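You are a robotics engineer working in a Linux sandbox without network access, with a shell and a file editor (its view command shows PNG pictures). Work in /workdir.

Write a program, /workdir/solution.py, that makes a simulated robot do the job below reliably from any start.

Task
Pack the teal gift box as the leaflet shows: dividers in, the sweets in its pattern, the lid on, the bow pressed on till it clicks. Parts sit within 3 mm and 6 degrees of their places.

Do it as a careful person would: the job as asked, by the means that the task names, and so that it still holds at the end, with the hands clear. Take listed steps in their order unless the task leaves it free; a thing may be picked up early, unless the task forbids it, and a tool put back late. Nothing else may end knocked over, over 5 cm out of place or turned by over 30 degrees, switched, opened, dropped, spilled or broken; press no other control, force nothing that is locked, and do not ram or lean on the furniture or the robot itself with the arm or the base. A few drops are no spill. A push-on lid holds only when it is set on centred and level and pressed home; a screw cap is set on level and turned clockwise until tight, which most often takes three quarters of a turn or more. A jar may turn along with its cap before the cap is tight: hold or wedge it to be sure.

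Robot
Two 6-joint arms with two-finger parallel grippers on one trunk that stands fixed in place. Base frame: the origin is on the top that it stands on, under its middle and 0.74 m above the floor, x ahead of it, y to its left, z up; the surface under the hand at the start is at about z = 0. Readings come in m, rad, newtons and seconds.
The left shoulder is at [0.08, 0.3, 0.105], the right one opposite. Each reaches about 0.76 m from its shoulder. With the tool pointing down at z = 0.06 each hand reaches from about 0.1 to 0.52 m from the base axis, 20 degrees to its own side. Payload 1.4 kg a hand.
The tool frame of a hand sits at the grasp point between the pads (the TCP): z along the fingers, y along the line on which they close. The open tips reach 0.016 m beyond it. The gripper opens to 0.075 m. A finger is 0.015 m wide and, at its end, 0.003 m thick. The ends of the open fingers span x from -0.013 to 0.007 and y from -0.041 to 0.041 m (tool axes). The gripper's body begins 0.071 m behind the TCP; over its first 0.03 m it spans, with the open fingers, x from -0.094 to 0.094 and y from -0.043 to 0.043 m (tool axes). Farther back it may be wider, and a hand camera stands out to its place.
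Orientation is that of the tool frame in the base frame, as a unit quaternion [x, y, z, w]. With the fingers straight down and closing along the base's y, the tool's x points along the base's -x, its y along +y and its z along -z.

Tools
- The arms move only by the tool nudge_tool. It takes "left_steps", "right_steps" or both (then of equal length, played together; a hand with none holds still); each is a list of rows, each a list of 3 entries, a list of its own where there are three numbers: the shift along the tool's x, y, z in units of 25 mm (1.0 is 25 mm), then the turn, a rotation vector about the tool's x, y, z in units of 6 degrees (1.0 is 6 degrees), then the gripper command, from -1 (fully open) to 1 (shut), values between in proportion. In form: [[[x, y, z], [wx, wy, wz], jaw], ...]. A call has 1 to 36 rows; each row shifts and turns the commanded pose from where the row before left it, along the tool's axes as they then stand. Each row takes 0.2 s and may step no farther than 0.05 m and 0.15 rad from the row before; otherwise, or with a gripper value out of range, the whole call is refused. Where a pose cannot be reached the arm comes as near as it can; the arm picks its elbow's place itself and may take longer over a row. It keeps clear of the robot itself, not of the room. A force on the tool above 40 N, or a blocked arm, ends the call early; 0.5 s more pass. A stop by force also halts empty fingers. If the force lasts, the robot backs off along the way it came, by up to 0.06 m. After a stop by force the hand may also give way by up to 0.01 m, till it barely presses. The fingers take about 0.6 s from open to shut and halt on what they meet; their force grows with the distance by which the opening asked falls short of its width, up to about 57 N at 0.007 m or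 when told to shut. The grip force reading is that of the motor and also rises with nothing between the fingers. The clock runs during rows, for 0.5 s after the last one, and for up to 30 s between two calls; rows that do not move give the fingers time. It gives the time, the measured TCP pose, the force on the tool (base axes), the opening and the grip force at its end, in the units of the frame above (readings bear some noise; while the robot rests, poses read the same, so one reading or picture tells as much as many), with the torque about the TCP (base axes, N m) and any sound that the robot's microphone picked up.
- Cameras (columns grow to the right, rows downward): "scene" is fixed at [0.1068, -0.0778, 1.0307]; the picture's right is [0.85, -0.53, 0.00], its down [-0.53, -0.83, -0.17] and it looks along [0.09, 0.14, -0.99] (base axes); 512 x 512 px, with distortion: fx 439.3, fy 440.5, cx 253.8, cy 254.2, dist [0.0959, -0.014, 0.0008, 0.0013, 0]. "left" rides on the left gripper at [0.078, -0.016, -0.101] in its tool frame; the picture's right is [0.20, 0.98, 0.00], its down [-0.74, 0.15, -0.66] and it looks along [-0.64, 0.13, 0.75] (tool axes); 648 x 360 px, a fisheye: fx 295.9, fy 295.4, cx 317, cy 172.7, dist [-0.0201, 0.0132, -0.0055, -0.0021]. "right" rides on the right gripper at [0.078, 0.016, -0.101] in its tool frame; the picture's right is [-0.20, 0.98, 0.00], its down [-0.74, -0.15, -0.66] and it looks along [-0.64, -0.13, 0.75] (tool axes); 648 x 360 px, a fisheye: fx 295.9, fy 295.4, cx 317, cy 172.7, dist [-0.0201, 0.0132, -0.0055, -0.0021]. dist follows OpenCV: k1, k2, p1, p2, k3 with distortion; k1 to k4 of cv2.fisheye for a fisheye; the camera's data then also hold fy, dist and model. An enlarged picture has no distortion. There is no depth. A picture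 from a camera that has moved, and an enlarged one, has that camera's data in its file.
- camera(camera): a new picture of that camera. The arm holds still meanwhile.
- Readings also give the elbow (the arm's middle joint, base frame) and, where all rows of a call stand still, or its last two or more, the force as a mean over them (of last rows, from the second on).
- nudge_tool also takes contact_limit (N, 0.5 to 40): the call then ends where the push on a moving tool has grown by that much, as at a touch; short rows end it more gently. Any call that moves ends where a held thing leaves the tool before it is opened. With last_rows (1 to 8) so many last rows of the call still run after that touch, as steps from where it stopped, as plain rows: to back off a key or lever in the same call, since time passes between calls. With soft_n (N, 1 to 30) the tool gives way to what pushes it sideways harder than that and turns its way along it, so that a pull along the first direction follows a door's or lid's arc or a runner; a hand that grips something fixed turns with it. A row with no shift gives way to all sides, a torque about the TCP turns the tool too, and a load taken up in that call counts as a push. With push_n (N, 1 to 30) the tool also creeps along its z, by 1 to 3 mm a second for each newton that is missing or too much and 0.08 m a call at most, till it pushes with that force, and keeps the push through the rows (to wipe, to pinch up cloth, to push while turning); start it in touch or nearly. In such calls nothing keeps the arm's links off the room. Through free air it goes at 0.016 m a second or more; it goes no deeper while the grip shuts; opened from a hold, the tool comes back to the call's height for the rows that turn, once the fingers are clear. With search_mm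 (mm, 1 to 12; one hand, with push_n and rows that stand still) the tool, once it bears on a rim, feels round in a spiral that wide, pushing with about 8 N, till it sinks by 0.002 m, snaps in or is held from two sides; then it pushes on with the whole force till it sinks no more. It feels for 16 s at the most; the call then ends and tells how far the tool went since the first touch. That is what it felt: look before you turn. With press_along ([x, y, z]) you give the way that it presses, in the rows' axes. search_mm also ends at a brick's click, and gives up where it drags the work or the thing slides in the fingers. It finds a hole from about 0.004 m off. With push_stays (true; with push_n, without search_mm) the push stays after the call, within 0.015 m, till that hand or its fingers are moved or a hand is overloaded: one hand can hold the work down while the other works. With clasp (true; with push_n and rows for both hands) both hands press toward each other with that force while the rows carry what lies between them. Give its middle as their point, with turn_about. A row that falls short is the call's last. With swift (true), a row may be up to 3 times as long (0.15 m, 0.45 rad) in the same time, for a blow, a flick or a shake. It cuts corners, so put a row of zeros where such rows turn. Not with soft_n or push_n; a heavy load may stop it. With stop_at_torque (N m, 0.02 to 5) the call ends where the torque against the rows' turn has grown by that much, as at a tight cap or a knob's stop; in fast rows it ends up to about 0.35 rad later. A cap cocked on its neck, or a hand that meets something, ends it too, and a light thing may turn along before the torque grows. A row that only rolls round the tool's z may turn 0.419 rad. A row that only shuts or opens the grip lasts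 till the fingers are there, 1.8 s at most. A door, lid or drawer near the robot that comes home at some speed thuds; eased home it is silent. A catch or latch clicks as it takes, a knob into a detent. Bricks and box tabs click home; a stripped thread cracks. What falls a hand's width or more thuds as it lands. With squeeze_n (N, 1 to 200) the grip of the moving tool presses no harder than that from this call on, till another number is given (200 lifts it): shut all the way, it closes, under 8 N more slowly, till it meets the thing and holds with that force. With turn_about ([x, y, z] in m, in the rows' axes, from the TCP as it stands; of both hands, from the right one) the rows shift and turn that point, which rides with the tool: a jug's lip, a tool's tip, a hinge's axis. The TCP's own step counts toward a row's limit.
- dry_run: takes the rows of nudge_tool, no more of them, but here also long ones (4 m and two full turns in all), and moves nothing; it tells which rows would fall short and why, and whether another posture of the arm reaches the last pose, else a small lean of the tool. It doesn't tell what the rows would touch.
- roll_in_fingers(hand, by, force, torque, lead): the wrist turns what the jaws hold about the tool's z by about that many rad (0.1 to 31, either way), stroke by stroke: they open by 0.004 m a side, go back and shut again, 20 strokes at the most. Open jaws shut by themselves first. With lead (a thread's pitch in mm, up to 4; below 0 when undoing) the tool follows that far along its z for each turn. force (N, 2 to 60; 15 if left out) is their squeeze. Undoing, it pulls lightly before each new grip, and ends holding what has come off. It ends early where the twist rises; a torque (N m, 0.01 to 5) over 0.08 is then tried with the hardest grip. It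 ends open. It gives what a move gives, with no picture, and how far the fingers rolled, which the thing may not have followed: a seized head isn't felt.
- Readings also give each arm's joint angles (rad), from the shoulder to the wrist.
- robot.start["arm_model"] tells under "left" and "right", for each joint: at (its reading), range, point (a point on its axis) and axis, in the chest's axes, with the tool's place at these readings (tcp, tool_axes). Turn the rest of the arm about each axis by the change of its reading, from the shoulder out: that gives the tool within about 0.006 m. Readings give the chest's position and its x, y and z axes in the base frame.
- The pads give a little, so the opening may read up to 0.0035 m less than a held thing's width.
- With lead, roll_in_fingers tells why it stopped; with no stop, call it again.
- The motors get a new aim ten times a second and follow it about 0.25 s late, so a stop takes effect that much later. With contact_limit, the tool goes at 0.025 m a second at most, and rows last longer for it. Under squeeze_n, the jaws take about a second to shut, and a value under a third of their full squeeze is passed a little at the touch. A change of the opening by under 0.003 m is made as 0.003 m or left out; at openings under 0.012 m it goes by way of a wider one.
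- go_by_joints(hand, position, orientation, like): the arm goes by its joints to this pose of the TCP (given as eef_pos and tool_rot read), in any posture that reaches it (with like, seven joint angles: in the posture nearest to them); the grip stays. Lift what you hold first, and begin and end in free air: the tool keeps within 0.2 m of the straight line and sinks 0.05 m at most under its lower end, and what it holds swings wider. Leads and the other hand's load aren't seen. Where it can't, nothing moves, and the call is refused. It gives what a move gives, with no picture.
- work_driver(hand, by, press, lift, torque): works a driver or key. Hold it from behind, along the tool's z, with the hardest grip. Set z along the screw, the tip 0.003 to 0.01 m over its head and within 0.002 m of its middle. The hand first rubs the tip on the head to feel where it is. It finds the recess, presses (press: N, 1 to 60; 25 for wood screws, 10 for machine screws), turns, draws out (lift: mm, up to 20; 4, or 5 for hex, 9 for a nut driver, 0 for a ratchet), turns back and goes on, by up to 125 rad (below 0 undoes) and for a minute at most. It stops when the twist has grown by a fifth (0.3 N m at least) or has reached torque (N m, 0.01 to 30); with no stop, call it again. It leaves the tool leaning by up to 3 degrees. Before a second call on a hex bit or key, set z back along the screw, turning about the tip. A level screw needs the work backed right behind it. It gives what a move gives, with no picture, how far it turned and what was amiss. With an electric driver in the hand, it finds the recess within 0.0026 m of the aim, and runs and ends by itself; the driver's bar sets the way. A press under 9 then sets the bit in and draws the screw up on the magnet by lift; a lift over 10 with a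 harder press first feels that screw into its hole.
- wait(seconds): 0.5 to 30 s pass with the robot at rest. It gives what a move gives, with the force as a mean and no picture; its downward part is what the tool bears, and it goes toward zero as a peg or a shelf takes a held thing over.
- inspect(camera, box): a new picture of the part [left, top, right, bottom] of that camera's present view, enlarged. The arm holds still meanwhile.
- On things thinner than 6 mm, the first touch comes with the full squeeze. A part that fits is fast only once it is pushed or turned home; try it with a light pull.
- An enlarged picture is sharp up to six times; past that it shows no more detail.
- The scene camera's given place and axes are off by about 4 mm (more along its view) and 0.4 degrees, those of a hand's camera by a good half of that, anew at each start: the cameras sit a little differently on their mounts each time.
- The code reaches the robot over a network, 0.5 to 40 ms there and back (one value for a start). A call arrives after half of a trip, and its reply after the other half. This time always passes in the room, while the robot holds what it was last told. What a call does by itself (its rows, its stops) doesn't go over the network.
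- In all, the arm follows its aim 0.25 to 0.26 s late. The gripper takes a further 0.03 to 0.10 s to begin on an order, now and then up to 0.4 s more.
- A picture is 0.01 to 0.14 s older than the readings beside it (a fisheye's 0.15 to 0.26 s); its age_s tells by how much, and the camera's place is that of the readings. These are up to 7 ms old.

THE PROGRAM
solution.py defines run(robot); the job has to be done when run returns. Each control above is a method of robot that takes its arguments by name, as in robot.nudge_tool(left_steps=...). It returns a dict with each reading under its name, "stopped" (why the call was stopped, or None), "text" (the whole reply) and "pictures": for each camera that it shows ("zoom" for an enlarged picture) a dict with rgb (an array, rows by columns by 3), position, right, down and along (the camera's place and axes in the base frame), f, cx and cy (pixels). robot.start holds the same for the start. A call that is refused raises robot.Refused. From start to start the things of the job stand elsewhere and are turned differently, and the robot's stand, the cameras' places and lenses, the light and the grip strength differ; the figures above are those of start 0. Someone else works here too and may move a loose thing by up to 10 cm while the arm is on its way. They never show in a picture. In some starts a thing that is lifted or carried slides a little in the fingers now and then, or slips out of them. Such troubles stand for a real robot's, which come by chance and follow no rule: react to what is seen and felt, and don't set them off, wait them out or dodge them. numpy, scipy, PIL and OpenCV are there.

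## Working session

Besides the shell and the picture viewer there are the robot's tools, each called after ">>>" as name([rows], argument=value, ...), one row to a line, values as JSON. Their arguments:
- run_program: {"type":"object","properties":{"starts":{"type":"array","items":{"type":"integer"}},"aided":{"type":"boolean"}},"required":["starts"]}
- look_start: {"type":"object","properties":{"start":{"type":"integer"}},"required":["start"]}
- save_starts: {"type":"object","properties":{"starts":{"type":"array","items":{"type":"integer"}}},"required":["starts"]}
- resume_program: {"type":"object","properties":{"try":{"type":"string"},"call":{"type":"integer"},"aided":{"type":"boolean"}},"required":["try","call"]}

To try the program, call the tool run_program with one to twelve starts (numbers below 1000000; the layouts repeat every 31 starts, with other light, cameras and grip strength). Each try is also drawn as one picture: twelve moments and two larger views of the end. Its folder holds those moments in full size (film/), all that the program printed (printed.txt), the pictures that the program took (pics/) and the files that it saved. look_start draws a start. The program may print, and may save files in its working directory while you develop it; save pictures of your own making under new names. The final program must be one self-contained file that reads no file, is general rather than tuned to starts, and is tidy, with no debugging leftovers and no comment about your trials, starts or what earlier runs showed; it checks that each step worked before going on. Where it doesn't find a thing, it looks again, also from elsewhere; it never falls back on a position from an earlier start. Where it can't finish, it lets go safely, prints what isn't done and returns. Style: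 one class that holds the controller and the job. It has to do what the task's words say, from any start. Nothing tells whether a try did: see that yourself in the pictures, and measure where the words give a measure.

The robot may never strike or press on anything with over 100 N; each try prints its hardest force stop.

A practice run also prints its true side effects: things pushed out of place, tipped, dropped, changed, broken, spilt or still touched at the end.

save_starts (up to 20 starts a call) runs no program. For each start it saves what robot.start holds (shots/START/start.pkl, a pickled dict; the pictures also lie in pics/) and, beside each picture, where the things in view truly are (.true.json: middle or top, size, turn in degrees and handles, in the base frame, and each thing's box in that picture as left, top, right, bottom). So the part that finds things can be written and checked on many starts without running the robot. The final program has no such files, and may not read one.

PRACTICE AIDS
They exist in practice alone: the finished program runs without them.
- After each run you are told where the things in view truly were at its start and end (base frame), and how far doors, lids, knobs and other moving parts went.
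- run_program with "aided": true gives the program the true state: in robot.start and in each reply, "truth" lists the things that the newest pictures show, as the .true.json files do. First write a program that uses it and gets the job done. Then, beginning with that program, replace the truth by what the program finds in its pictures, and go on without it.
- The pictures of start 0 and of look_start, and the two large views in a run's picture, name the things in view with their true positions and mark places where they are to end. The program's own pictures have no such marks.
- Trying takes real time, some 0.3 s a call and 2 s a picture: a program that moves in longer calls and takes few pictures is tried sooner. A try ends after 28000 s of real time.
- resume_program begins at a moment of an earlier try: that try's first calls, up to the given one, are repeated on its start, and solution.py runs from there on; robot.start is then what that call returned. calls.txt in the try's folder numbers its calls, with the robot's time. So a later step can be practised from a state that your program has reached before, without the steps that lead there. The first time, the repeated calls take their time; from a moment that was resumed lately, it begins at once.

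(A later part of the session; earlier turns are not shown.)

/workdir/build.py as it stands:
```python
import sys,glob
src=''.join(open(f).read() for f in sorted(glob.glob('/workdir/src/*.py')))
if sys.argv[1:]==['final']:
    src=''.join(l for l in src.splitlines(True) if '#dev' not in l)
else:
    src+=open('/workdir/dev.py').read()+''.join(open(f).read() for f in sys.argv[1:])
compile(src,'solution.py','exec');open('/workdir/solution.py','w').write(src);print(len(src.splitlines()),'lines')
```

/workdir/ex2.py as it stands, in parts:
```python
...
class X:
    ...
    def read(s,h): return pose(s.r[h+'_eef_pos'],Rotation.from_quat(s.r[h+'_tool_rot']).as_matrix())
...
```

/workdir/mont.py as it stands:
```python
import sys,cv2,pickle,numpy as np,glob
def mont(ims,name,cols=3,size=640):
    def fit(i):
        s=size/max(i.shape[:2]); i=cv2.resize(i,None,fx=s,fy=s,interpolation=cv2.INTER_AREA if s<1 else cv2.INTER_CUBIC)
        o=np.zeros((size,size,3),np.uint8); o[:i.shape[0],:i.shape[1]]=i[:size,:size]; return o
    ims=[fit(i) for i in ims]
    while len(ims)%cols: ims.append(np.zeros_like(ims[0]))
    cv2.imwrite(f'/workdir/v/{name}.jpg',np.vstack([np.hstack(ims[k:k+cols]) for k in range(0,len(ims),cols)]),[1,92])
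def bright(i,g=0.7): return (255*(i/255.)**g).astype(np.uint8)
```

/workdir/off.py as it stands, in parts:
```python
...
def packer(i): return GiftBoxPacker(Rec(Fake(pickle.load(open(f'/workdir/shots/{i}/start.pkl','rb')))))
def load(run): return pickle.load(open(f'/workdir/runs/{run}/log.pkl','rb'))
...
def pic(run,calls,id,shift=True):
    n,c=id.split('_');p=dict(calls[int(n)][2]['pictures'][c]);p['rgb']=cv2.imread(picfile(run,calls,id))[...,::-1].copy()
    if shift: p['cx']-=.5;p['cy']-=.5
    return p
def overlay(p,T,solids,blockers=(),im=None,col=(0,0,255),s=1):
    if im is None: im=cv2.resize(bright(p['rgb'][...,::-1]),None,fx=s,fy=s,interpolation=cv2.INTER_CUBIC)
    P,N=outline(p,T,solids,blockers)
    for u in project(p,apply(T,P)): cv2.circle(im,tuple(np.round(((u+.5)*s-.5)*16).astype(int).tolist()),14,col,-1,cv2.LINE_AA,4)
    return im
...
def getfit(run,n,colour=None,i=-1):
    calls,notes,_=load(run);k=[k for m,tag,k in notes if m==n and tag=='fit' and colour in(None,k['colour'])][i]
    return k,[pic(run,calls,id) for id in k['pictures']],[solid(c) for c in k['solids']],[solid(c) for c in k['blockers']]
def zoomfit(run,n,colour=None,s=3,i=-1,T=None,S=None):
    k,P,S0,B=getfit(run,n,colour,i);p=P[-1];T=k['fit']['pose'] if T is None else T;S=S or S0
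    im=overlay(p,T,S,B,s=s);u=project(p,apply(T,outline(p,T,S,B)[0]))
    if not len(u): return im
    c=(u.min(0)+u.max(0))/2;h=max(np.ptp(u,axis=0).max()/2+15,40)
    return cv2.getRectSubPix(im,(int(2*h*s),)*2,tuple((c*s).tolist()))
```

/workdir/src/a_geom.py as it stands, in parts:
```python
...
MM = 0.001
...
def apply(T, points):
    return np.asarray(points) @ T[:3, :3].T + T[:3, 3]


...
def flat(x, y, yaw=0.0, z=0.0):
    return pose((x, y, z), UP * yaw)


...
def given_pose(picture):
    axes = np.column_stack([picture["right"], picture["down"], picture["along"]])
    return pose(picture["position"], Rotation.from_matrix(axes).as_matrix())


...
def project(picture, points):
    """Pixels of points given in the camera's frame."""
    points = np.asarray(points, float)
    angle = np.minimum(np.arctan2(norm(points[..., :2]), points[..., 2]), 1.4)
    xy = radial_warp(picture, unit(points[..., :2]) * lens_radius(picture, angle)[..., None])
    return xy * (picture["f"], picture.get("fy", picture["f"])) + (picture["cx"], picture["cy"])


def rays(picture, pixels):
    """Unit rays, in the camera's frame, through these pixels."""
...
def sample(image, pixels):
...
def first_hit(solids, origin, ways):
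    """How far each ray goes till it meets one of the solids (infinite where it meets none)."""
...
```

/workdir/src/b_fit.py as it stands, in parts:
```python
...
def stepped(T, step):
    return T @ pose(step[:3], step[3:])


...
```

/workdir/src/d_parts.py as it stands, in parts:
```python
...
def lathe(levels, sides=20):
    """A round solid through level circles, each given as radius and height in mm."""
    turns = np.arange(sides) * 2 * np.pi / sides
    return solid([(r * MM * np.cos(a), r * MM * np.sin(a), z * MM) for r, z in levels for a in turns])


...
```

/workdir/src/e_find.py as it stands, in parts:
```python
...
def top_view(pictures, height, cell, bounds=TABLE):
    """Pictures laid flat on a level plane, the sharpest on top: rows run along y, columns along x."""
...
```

```bash
cd /workdir; grep -E "search|stopped|surprise|SOUND" runs/014_start31/log.txt | cut -c1-150; echo; grep -E "search|check|down|SOUND|stopped" runs/014_start38/log.txt | cut -c1-130 | sed 's/part=.*F=/F=/'; grep -A60 "kind=choc" runs/014_start38/log.txt | grep -v "^ \|Trace" | cut -c1-160; python - <<'E'
exec(open('/workdir/off.py').read())
ims=[]
run='014_start31';calls,notes,_=load(run);P=packer(0);prev=0
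for n,tag,k in notes:
    if tag=='search' and 'long' in k['found'] and k['look']<2:
        Q=[pic(run,calls,'%03d_zoom'%i) for i in range(n-8,n+1) if calls[i][0]=='inspect']
        for p in Q:p['camera']=given_pose(p)
        ims.append(top_view(Q,.019,MM,(np.array([0.0,.1]),np.array([.45,.55])))['rgb'][...,::-1])
calls,notes,_=load('014_start38')
ims+=[zoomfit('014_start38',n,'rough') for n,tag,k in notes if tag=='fit' and k['colour']=='rough']
mont(ims,'a',4,450)
print([t for t in calls[-1][2]['truth']][:2])
E
```

```text
9 t6 search look=0 found={'box': 1}
27 t39 search look=0 found={'box': 1}
59 t119 search look=0 found={'long': 0, 'short': 3}
68 t127 search look=1 found={'long': 0, 'short': 3}
99 t216 search look=2 found={'long': 2, 'short': 2}

8 t6 search look=0 found={'box': 1}
40 t102 down miss=[1.2 0.1 0.1] F=[-0.7, -1.5, -0.5]
58 t129 down miss=[-0.7  0.4 -0.6] F=[0.6, -1.9, 2.6]
63 t135 check miss=[ 0.3 -0.6  0.7  0.7 -0.  -0. ] est [  0.3 -24.1   4.7] true [  0.3 -23.5  14. ]
69 t156 down miss=[0.5 1.  0.5] F=[0.0, 0.7, -1.4]
79 t179 down miss=[-0.2  0.3 -1.7] F=[0.8, -1.2, 1.6]
84 t186 check miss=[-0.8 -2.   1.1 -3.8  0.1 -0.2] est [-0.8 21.5  5.1] true [-0.3 23.5 14. ]
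90 t207 down miss=[-1.1  0.1 -0.9] F=[0.5, 1.9, -0.4]
100 t225 down miss=[-0.1  0.7 -1. ] F=[-0.2, 0.1, 1.5]
105 t232 check miss=[ 2.3 -0.4  0.2 -0.4 -4.7 -0.2] est [ 2.3 -0.4  4.2] true [-0.7 -1.2 14. ]
113 t250 down miss=[-0.6 -0.6  0.4] F=[0.5, 0.3, -0.3]
126 t273 down miss=[ 0.6  0.3 -1.5] F=[-0.8, 0.3, 0.9]
131 t279 check miss=[ 2.   0.5  0.8 -0.3 -4.1 -0.1] est [-45.    0.5   4.8] true [-47.1  -0.6  14. ]
139 t298 down miss=[-1.  -0.5 -0.8] F=[4.2, 2.5, 0.0]
149 t317 down miss=[-0.4 -0.  -1.9] F=[0.0, -0.2, 1.1]
154 t323 check miss=[ 2.1 -0.5  1.  -0.5 -5.3 -0.2] est [49.1 -0.5  5. ] true [47.1  0.6 14. ]
160 t343 down miss=[-0.8  0.2 -0.4] F=[2.0, -0.3, 0.9]
172 t365 down miss=[ 0.2 -0.3 -5.5] F=[-1.4, -8.2, -1.2]
178 t372 check miss=None est [-70.1  47.3   3.9] true [-67.3  47.1  20. ]
154 t323 plan kind=chocolate hand=right cost=0.065 grasp=[-0.   0.  26.8] [  0. 180.   0.] source=[ 228. -287.    4.] [  0.   0. -30.] place=[-70.5  47.    4. ]
157 t338 fit rough 157_zoom share 0.57 n 100 d [-11.2  -8.7   1.1] [-0.2 -0.8 -0. ] sd [5.7 5.5 3.1]
157 t338 settle miss=[  3.5 -13.1 -10.5  -0.7  -0.6  -0.2] error=15.601
159 t341 fit rough 159_zoom share 0.63 n 102 d [-0.3 -0.4 -0. ] [-0.1 -0.   0.1] sd [0.7 0.7 0.7]
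159 t341 settle miss=[-0.3 -0.2  0.5 -0.4  0.1  0.1] error=0.475
160 t343 down miss=[-0.8  0.2 -0.4] part=[ 215.2 -288.1    4. ] [ -0.  -0. -30.] F=[2.0, -0.3, 0.9]
161 t346 grip opening=26.2 F=6.8 held=[0.7 0.  0.3] [0.  0.1 0. ]
166 t358 fit teal 165_right share 1.00 n 216 d [ 0.3  0.9 -0.4] [ 0.1  0.2 -0.2] sd [2.2 1.9 1.9]
167 t358 fit rough 167_zoom share 0.73 n 80 d [-0.8  0.3  0.2] [-0.7 -1.6 -0.2] sd [1.6 0.3 1.6]
167 t358 settle miss=[  4.8  24.9 -10.6  -0.9   1.1  -0.1] error=27.429
170 t363 fit teal 169_right share 0.98 n 255 d [ 0.4 -0.1  0. ] [-0.3  0.  -0.1] sd [0.8 0.8 0.9]
171 t363 fit rough 171_zoom share 0.86 n 92 d [-0.   0.   0.1] [ 0.  -0.2  0.1] sd [0.5 0.2 0.5]
171 t363 settle miss=[-0.5 -0.6 -0.1 -0.5 -0.   0. ] error=0.77
171 t363 held held=[2.3 0.6 0.1] [ 0.7 -1.5  0. ] opening=26.4
172 t365 down miss=[ 0.2 -0.3 -5.5] F=[-1.4, -8.2, -1.2]
177 t372 fit teal 176_right share 0.98 n 275 d [-0.4 -0.1 -0.1] [-0.2  0.1 -0. ] sd [0.7 0.7 0.7]
178 t372 fit rough 178_zoom share 0.20 n 32 d [1.8 2.4 0.2] [ 0.   0.1 -0. ] sd [2.3 2.2 0.6]
178 t372 check miss=None est [-70.1  47.3   3.9] true [-67.3  47.1  20. ]
178 t372 plan kind=chocolate hand=left cost=0.392 grasp=[-2.7  0.  26.6] [  0. 170.   0.] source=[ 232.  -107.5    4. ] [  0.   0. -60.] place=[70.5 47.   4. ] 
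184 t401 fit rough 184_zoom share 0.23 n 38 d [ 6.6 -0.3 -2.2] [ 0.1 -0.1 -0. ] sd [5.4 5.5 2.7]
<run_path>.Unfinished: failed

[{'name': 'teal gift box', 'centre': [0.229, 0.123, 0.013], 'size': [0.203, 0.156, 0.026], 'yaw': 77.0, 'tilt': 0, 'foot_top_z': [0.0, 0.026]}, {'name': 'long divider', 'centre': [0.252, 0.117, 0.014], 'size': [0.184, 0.003, 0.018], 'yaw': -103.0, 'tilt': 0, 'foot_top_z': [0.005, 0.023]}]
```

View /workdir/v/a.jpg

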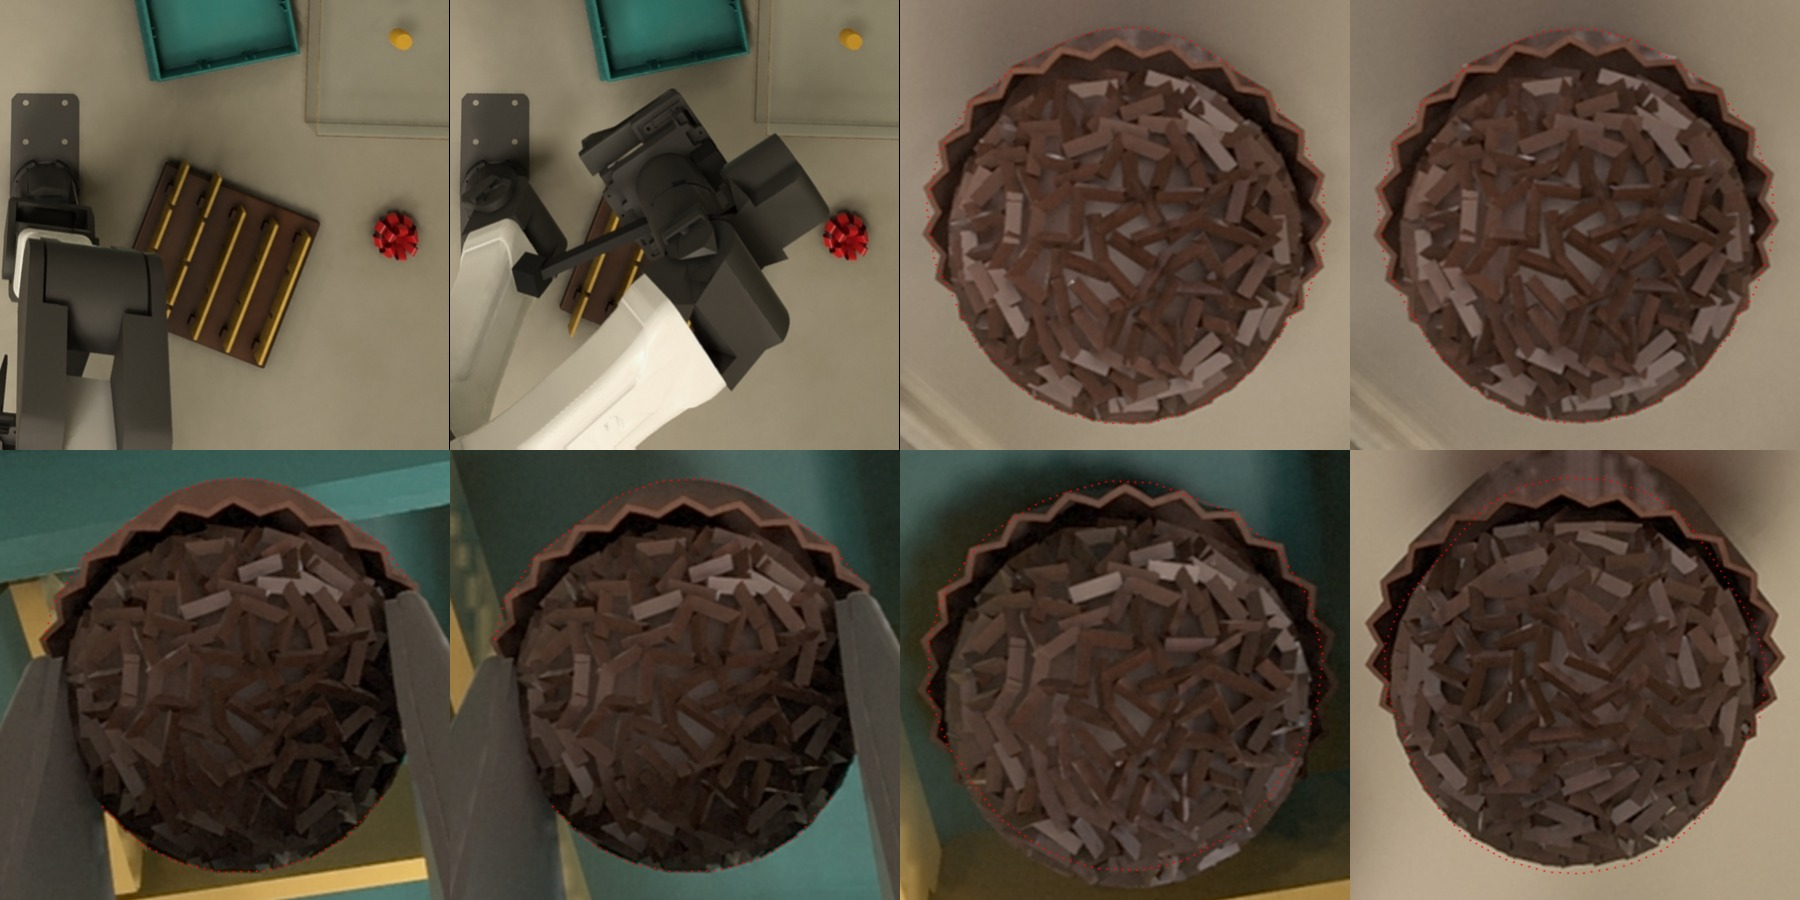

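```bash
cd /workdir; cat > t16.py <<'E'
exec(open('off.py').read())
np.set_printoptions(precision=2)
run='014_start38';calls,notes,_=load(run)
def model(x):
    a,c,zc,R,zr,rf=x
    return [lathe([(a*np.cos(t),zc+c*np.sin(t)) for t in np.radians(np.arange(-30,90,9))],40),lathe([(rf,0.),(R,zr)],40)]
D=[]
for n in(157,159,184,171,178):
    k,P,S,B=getfit(run,n,'rough');p=P[0];T=k['fit']['pose'];im=cv2.GaussianBlur(p['rgb'].astype(np.float32),(0,0),1)
    c=project(p,apply(T,(0,0,.013)));an=np.radians(np.arange(0,360,2));w=np.c_[np.cos(an),np.sin(an)];r=np.arange(80,170,.25)
    pr=sample(im,c+w[:,None]*r[:,None]);R,G,Bl=np.moveaxis(pr,2,0)
    if n in(171,178): m=(R>1.05*G)&(Bl>.55*G)
    else: m=G<.55*G[:,-1:]
    last=len(r)-1-m[:,::-1].argmax(1);pts=c+w*r[last][:,None];ok=(last<len(r)-3)&~np.isfinite(first_hit(B,np.zeros(3),rays(p,pts)))
    T0=k['guess'].copy();T0[:3,3]=T[:3,3]
    if n==178:
        kb=getfit(run,177,'teal')[0];Tb=kb['fit']['pose'];T0=Tb@flat(-.0673,.0471,0,.005)
    D.append((n,p,T0,pts[ok],c))
def res(x):
    S=model(x[:6]);out=[]
    for i,(n,p,T,pts,c) in enumerate(D):
        Tt=stepped(T,np.r_[x[6+3*i:9+3*i]*MM*(1,1,n!=178),0,0,0]);d=[]
        for s in S:
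            h=ConvexHull(project(p,apply(Tt,s['corners'])));d.append((pts@h.equations[:,:2].T+h.equations[:,2]).max(1))
        out.append(np.min(d,0))
    return np.r_[np.concatenate(out),(x[1]+x[2]-29.3)*10,(x[0]-x[1])*2,x[-1]]
x=np.r_[14.5,14.5,14.9,16.2,12.4,11.7,np.zeros(15)]
r=optimize.least_squares(res,x,loss='cauchy',f_scale=1.5,diff_step=None,x_scale=1);x=r.x;print(x[:6],x[6:].reshape(-1,3),np.median(abs(r.fun)))
ims=[]
for i,(n,p,T,pts,c) in enumerate(D):
    im=overlay(p,stepped(T,np.r_[x[6+3*i:9+3*i]*MM,0,0,0]),model(x[:6]),s=2)
    for u in pts:cv2.circle(im,tuple((u*2).astype(int).tolist()),1,(0,255,0),-1)
    ims.append(cv2.getRectSubPix(im,(620,620),tuple((c*2).tolist())))
mont(ims,'a',5,380)
E
python t16.py
```

```text
[15.08 15.2  14.12 17.24 10.5  13.37] [[ 6.44 -1.82 -9.92]
 [ 5.87 -1.12 -9.19]
 [-1.25 -0.25  0.08]
 [ 6.   -1.3  -8.68]
 [ 1.71 -1.23  0.  ]] 0.825949596630096
```

View /workdir/v/a.jpg

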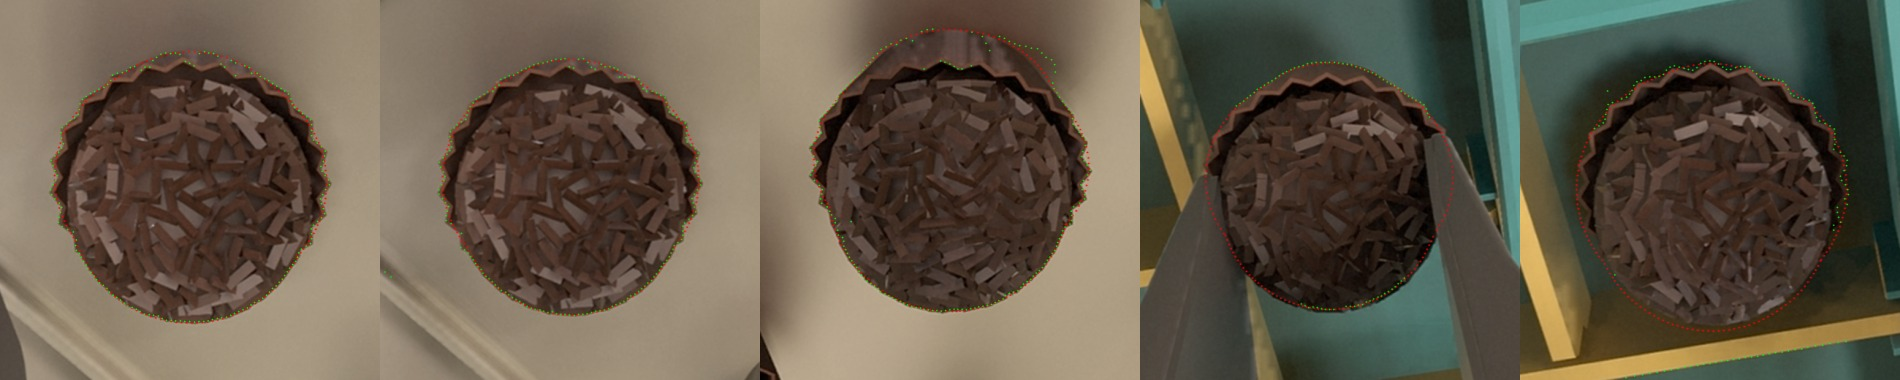

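```bash
cd /workdir && ls && wc -l src/*.py dev.py build.py off.py
```

```text
Ts.pkl
boxfits.pkl
build.py
bx0.py
dev.py
e1.py
e2.py
e3.py
e4.py
e5.py
e6.py
e7.py
ex2.py
exlib.py
kin.py
lay.py
m1.py
mont.py
off.py
pics
runs
shots
solution.py
src
start0
t1.py
t10.py
t11.py
t12.py
t12b.py
t13.py
t14.py
t15.py
t16.py
t2.py
t3.py
t4.py
t5.py
t6.py
t7.py
t8.py
t9.py
v
  220 src/a_geom.py
  161 src/b_fit.py
   60 src/c_kin.py
   73 src/d_parts.py
  121 src/e_find.py
  338 src/f_robot.py
  251 src/g_job.py
   47 dev.py
    7 build.py
   48 off.py
 1326 total
```

```bash
cd /workdir && cat src/a_geom.py src/b_fit.py
```

```text
"""Packs the gift box: dividers, sweets, lid and bow, guided by the hand cameras."""
import itertools
from types import SimpleNamespace

import cv2
import numpy as np
from scipy import ndimage, optimize
from scipy.spatial import ConvexHull
from scipy.spatial.transform import Rotation

MM = 0.001
DEG = np.pi / 180
UP = np.array([0.0, 0.0, 1.0])


# ---------------------------------------------------------------- poses

def pose(position=(0, 0, 0), turn=(0, 0, 0)):
    """A 4x4 pose from a position and a rotation vector or matrix."""
    T = np.eye(4)
    turn = np.array(turn, float)
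    T[:3, :3] = turn if turn.ndim == 2 else cv2.Rodrigues(turn)[0]
    T[:3, 3] = position
    return T


def inv(T):
    return pose(-T[:3, :3].T @ T[:3, 3], T[:3, :3].T)


def apply(T, points):
    return np.asarray(points) @ T[:3, :3].T + T[:3, 3]


def rotvec(R):
    return Rotation.from_matrix(R[:3, :3]).as_rotvec()


def gap(A, B):
    """Shift and turn that lead from pose B to pose A, in their common frame."""
    return np.r_[A[:3, 3] - B[:3, 3], rotvec(A[:3, :3] @ B[:3, :3].T)]


def moved(T, step):
    """The pose T shifted and turned about its own origin, along the outer frame's axes."""
    step = np.r_[step, np.zeros(6 - len(step))]
    return pose(T[:3, 3] + step[:3], pose(turn=step[3:])[:3, :3] @ T[:3, :3])


def raised(T, height):
    return moved(T, UP * height)


def flat(x, y, yaw=0.0, z=0.0):
    return pose((x, y, z), UP * yaw)


def yaw_of(T):
    return np.arctan2(T[1, 0], T[0, 0])


def wrap(angle, period=2 * np.pi):
    return (angle + period / 2) % period - period / 2


def norm(v):
    return np.linalg.norm(v, axis=-1)


def unit(v):
    return v / np.maximum(norm(v), 1e-12)[..., None]


# ---------------------------------------------------------------- cameras

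def given_pose(picture):
    axes = np.column_stack([picture["right"], picture["down"], picture["along"]])
    return pose(picture["position"], Rotation.from_matrix(axes).as_matrix())


def lens_radius(picture, angle):
    """Distance from the picture's centre, in focal lengths, of a ray at this angle to the axis."""
    if picture.get("model") == "fisheye":
        k, a = picture["dist"], angle ** 2
        return angle * (1 + a * (k[0] + a * (k[1] + a * (k[2] + a * k[3]))))
    return np.tan(angle)


def radial_warp(picture, xy):
    if picture.get("model") != "radial":
        return xy
    k1, k2, p1, p2, k3 = picture["dist"]
    x, y = xy[..., 0], xy[..., 1]
    r = np.minimum(x * x + y * y, 1.5)
    gain = 1 + r * (k1 + r * (k2 + r * k3))
    return np.stack([x * gain + 2 * p1 * x * y + p2 * (r + 2 * x * x),
                     y * gain + 2 * p2 * x * y + p1 * (r + 2 * y * y)], -1)


def project(picture, points):
    """Pixels of points given in the camera's frame."""
    points = np.asarray(points, float)
    angle = np.minimum(np.arctan2(norm(points[..., :2]), points[..., 2]), 1.4)
    xy = radial_warp(picture, unit(points[..., :2]) * lens_radius(picture, angle)[..., None])
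    return xy * (picture["f"], picture.get("fy", picture["f"])) + (picture["cx"], picture["cy"])


def rays(picture, pixels):
    """Unit rays, in the camera's frame, through these pixels."""
    seen = np.asarray(pixels, float) - (picture["cx"], picture["cy"])
    seen = xy = seen / (picture["f"], picture.get("fy", picture["f"]))
    for _ in range(6 if picture.get("model") == "radial" else 0):
        xy = xy + seen - radial_warp(picture, xy)
    radius = norm(xy)
    angle = np.arctan(radius)
    for _ in range(5 if picture.get("model") == "fisheye" else 0):
        angle = np.minimum(angle + radius - lens_radius(picture, angle), 1.4)
    return np.concatenate([unit(xy) * np.sin(angle)[..., None], np.cos(angle)[..., None]], -1)


def in_view(picture, pixels, margin=0):
    height, width = picture["rgb"].shape[:2]
    u, v = pixels[..., 0], pixels[..., 1]
    inside = (u >= margin) & (v >= margin) & (u <= width - 1 - margin) & (v <= height - 1 - margin)
    if picture.get("model") == "fisheye":
        inside &= np.hypot(u - picture["cx"], v - picture["cy"]) < 0.48 * width - margin
    return inside


def on_plane(picture, camera, pixels, height):
    """Where the rays through these pixels meet a level plane."""
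    way = rays(picture, pixels) @ camera[:3, :3].T
    return camera[:3, 3] + way * ((height - camera[2, 3]) / np.minimum(way[..., 2], -1e-3))[..., None]


def sample(image, pixels):
    flat_pixels = np.asarray(pixels, np.float32).reshape(-1, 2)
    count = len(flat_pixels)
    grid = np.zeros((count // 1000 + 1, 1000, 2), np.float32)
    grid.reshape(-1, 2)[:count] = flat_pixels
    values = cv2.remap(image, grid, None, cv2.INTER_LINEAR, borderMode=cv2.BORDER_REPLICATE)
    return values.reshape((-1,) + image.shape[2:])[:count].reshape(pixels.shape[:-1] + image.shape[2:])


# ---------------------------------------------------------------- solids

def solid(corners):
    """The convex hull of these corners: its planes, its edges and the two planes at each edge."""
    corners = np.array(corners, float)
    hull = ConvexHull(corners)
    edges, sides = [], []
    for face, neighbours in enumerate(hull.neighbors):
        for k, other in enumerate(neighbours):
            if other > face and hull.equations[face, :3] @ hull.equations[other, :3] < 0.99999:
                edges.append(corners[np.delete(hull.simplices[face], k)])
                sides.append(hull.equations[[face, other]])
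    planes = hull.equations[np.unique(hull.equations.round(6), axis=0, return_index=True)[1]]
    return {"corners": corners[hull.vertices], "planes": planes,
            "edges": np.array(edges), "sides": np.array(sides)}


def placed(T, solids):
    back = inv(T)
    return [{"corners": apply(T, s["corners"]), "planes": s["planes"] @ back,
             "edges": apply(T, s["edges"]), "sides": s["sides"] @ back} for s in solids]


def first_hit(solids, origin, ways):
    """How far each ray goes till it meets one of the solids (infinite where it meets none)."""
    best = np.full(len(ways), np.inf)
    for s in solids:
        slope = ways @ s["planes"][:, :3].T
        reach = -(s["planes"] @ np.r_[origin, 1]) / np.where(np.abs(slope) < 1e-12, 1e-12, slope)
        enter = np.where(slope < 0, reach, -np.inf).max(1)
        leave = np.where(slope < 0, np.inf, reach).min(1)
        best = np.where((enter < leave) & (enter > 0), np.minimum(best, enter), best)
    return best


def shadow(picture, blockers):
    """A mask of the pixels that these solids, given in the camera's frame, hide or come close to."""
    height, width = picture["rgb"].shape[:2]
    pixels = np.stack(np.meshgrid(np.arange(2, width, 4), np.arange(2, height, 4)), -1)
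    hidden = np.isfinite(first_hit(blockers, np.zeros(3), rays(picture, pixels).reshape(-1, 3)))
    hidden = ndimage.binary_dilation(hidden.reshape(pixels.shape[:2]))
    return cv2.resize(hidden.astype(np.uint8), (width, height), interpolation=cv2.INTER_NEAREST)


def outline(picture, T, solids, blockers=(), spacing=4.0, clear=3.0):
    """Visible outline of solids at pose T in the camera's frame; blockers are in that frame too.

    Returns points in the solids' frame and the outward normals in the picture.
    """
    eye = inv(T)[:3, 3]
    edges = []
    for s in solids:
        facing = s["sides"] @ np.r_[eye, 1] > 0
        edges.append(s["edges"][facing[:, 0] != facing[:, 1]])
    edges = np.concatenate(edges)
    length = norm(np.diff(project(picture, apply(T, edges)), axis=1)[:, 0])
    counts = np.clip(np.round(length / spacing), 1, 400).astype(int)
    index = np.repeat(np.arange(len(edges)), counts)
    share = (np.arange(len(index)) - np.repeat(np.cumsum(counts) - counts, counts) + 0.5) / counts[index]
    way = edges[index, 1] - edges[index, 0]
    points = edges[index, 0] + way * share[:, None]
    pixels = project(picture, apply(T, points))
    keep = in_view(picture, pixels, 4)
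    points, pixels, way = points[keep], pixels[keep], way[keep]
    normals = unit(project(picture, apply(T, points + 1e-4 * unit(way))) - pixels)[:, ::-1] * (1, -1)

    def covered(offset):
        return np.isfinite(first_hit(solids, eye, rays(picture, pixels + offset * normals) @ T[:3, :3]))

    ahead, behind = covered(0.15), covered(-0.15)
    normals[ahead] *= -1
    keep = (ahead != behind) & ~covered(clear)
    depth = norm(points - eye)
    for offset in (-clear, 0, clear):
        keep &= first_hit(blockers, np.zeros(3), rays(picture, pixels + offset * normals)) > depth
    return points[keep], normals[keep]


# ---------------------------------------------------------------- fitting outlines

def tint(picture, name):
    """A map that is above zero where the picture has this colour."""
    maps = picture.setdefault("maps", {})
    if name not in maps:
        rgb = picture["rgb"].astype(np.float32)
        red, green, blue = np.moveaxis(cv2.GaussianBlur(rgb, (0, 0), 0.7), 2, 0)
        if name == "rgb":
            maps[name] = rgb
        elif name == "teal":
            maps[name] = (0.6 * green + 0.4 * blue - red) / (green + red + 12) - 0.13
        elif name == "gold":
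            maps[name] = np.minimum((green - blue) / (green + blue + 20) - 0.27,
                                    (green - 0.62 * red) / (red + 12))
        elif name == "red":
            maps[name] = (red - green) / (red + green + 12) - 0.4
        elif name == "dark":
            maps[name] = -np.log(red + green + 10)
        elif name == "rough":
            shade = np.log(red + green + blue + 60)
            grain = np.abs(shade - cv2.GaussianBlur(shade, (0, 0), 1.5))
            maps[name] = 0.25 * np.log(cv2.GaussianBlur(grain, (0, 0), 1.5) + 0.006)
    return maps[name]


def find_edges(picture, colour, pixels, normals, reach):
    """Per point, the offset along its normal at which the colour ends (nan where it does not)."""
    steps = np.arange(-reach - 2, reach + 2.1, 0.5)
    spots = pixels[:, None] + normals[:, None] * steps[:, None]
    along = normals[:, ::-1] * (1, -1)
    if colour == "rough":
        return find_borders(picture, pixels, normals, reach)
    profile = sample(tint(picture, colour), spots)
    drop = profile[:, :-7] - profile[:, 7:]
    middle = steps[3:-4] + 0.25
    if colour == "dark":
        ends = (drop > 0.2) & (drop >= 0.6 * drop.max(1, keepdims=True))
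    else:
        ends = (drop > 0.08) & (profile[:, :-7] > -0.07) & (profile[:, 7:] < -0.04)
    ends &= drop >= ndimage.maximum_filter1d(np.where(ends, drop, 0), 5, axis=1)
    offset = middle[np.where(ends, np.abs(middle), 1e6).argmin(1)]
    window = np.arange(-2.5, 2.6, 0.5)
    for _ in range(2):
        spots = pixels[:, None] + normals[:, None] * (offset[:, None] + window)[..., None]
        rgb = sum(sample(tint(picture, "rgb"), spots + k * along[:, None]) for k in (-1, 0, 1))
        inside, outside = rgb[:, :2].mean(1), rgb[:, -2:].mean(1)
        contrast = inside - outside
        if colour != "dark":
            grey = unit(outside + 1)
            contrast = contrast - 0.8 * grey * (contrast * grey).sum(1, keepdims=True)
        share = ((rgb - outside[:, None]) * contrast[:, None]).sum(2)
        share /= np.maximum(((inside - outside) * contrast).sum(1), 1)[:, None]
        offset = offset + np.clip(0.5 * np.clip(share, -0.1, 1.1).sum(1) - 2.75, -1.5, 1.5)
    good = ends.any(1) & in_view(picture, pixels + normals * offset[:, None], 3)
    return np.where(good, offset, np.nan)


def find_borders(picture, pixels, normals, reach):
    """Like find_edges for a thing of any colour: the nearest sharp step with a smooth outside."""
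    steps = np.arange(-reach - 1.5, reach + 8.1, 0.5)
    spots = pixels[:, None] + normals[:, None] * steps[:, None]
    along = normals[:, None, ::-1] * (1, -1)
    shade = np.log(sum(sample(tint(picture, "rgb"), spots + k * along) for k in (-1, 0, 1)) + 60)
    slope = norm(shade[:, 4:] - shade[:, :-4])
    peak = slope[:, 1:-13]
    outside = np.max([slope[:, 7 + k:slope.shape[1] - 7 + k] for k in range(8)], axis=0)
    ends = (peak > 0.07) & (peak >= slope[:, :-14]) & (peak > slope[:, 2:-12]) & (outside < 0.4 * peak)
    bend = np.minimum(slope[:, :-14] - 2 * peak + slope[:, 2:-12], -1e-6)
    middle = steps[3:-15] + np.where(ends, 0.25 * (slope[:, :-14] - slope[:, 2:-12]) / bend, 0)
    best = np.where(ends, np.abs(middle), 1e6).argmin(1)
    return np.where(ends.any(1), middle[np.arange(len(best)), best], np.nan)


def adjoint(T):
    """Maps a small step given in the inner frame of T to the same step in its outer frame."""
    R = T[:3, :3]
    return np.block([[R, np.cross(T[:3, 3], R.T).T], [np.zeros((3, 3)), R]])


def spread(shift, turn):
    """Covariance of a pose from its deviations in mm and degrees (one or three of each)."""
    return np.diag(np.r_[np.ones(3) * shift * MM, np.ones(3) * turn * DEG] ** 2)


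def step_of(T):
    return np.r_[T[:3, 3], rotvec(T)]


def stepped(T, step):
    return T @ pose(step[:3], step[3:])


def pixel_slopes(picture, T, points, normals):
    """How far each point moves along its normal for each small step of the pose T."""
    base = project(picture, apply(T, points))
    moves = [project(picture, apply(stepped(T, 1e-5 * e), points)) - base for e in np.eye(6)]
    return np.stack([(m * normals).sum(1) for m in moves], 1) / 1e-5


def fit_outline(pictures, solids, colour, guess, covariance, blockers=(), reaches=(8, 5, 3, 2), search=True):
    """Pose of solids in the frame of a camera, from the edges of their colour in its pictures.

    The reaches are in pixels of the first picture, which is the widest.
    """
    T = search_outline(pictures[0], solids, colour, guess, covariance, blockers) if search else guess
    prior = np.linalg.inv(covariance)
    information, share, count = np.zeros((6, 6)), 0.0, 0
    for reach in reaches:
        found, expected = [], 0
        for picture in pictures:
            zoom = picture["f"] / pictures[0]["f"]
            points, normals = outline(picture, T, solids, blockers, 4.0 * zoom ** 0.5)
            if len(points) < 3:
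                continue
            pixels = project(picture, apply(T, points))
            offset = find_edges(picture, colour, pixels, normals, reach * zoom)
            good = np.isfinite(offset)
            expected += len(points)
            aims = pixels[good] + normals[good] * offset[good, None]
            found.append((picture, points[good], normals[good], aims, zoom ** 0.5))
        if sum(len(f[1]) for f in found) < 6:
            return {"pose": guess, "share": 0.0, "count": 0, "information": np.zeros((6, 6))}
        for scale in np.array([0.6, 0.4, 0.25, 0.2]) * reach:
            slopes = np.concatenate([pixel_slopes(p, T, x, n) / z for p, x, n, _, z in found])
            miss = np.concatenate([((a - project(p, apply(T, x))) * n).sum(1) / z for p, x, n, a, z in found])
            weight = 1 / (1 + (miss / scale) ** 2) ** 2 / (0.6 + 0.5 * scale) ** 2
            information = slopes.T @ (slopes * weight[:, None])
            pull = slopes.T @ (weight * miss) - prior @ step_of(inv(guess) @ T)
            T = stepped(T, np.linalg.solve(information + prior, pull))
        count = int((np.abs(miss) < 1.0).sum())
        share = count / expected
    return {"pose": T, "share": share, "count": count, "information": information, "miss": miss}


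def search_outline(picture, solids, colour, guess, covariance, blockers=(), tries=3000):
    """The pose, among those that the covariance allows, whose outline suits the picture best."""
    random = np.random.default_rng(1)
    shade = tint(picture, colour)
    if colour not in ("dark", "rough"):
        shade = np.clip(shade, -0.1, 0.1) * 2
    root, centre, T = np.linalg.cholesky(covariance), np.zeros(6), guess
    for width, blur in ((1.0, 2.0), (0.5, 1.5), (0.25, 1.0), (0.1, 0.7)):
        points, normals = outline(picture, T, solids, blockers, 6.0)
        if len(points) < 6:
            break
        keep = random.permutation(len(points))[:120]
        points, normals = points[keep], normals[keep]
        base = project(picture, apply(T, points))
        slopes = np.stack([project(picture, apply(stepped(T, 1e-5 * e), points)) - base for e in np.eye(6)])
        draws = random.normal(size=(tries, 6)) * width * random.uniform(0.3, 1.3, (tries, 1))
        draws[0] = 0
        pixels = base + np.tensordot(draws @ root.T, slopes / 1e-5, 1)
        soft = cv2.GaussianBlur(shade, (0, 0), blur)
        drop = sample(soft, pixels - 1.5 * blur * normals) - sample(soft, pixels + 1.5 * blur * normals)
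        score = (np.clip(drop, -0.1, 0.3) * in_view(picture, pixels)).mean(1)
        centre = centre + draws[np.argmax(score - 0.001 * ((draws + centre) ** 2).sum(1))]
        T = stepped(guess, root @ centre)
    return T
```

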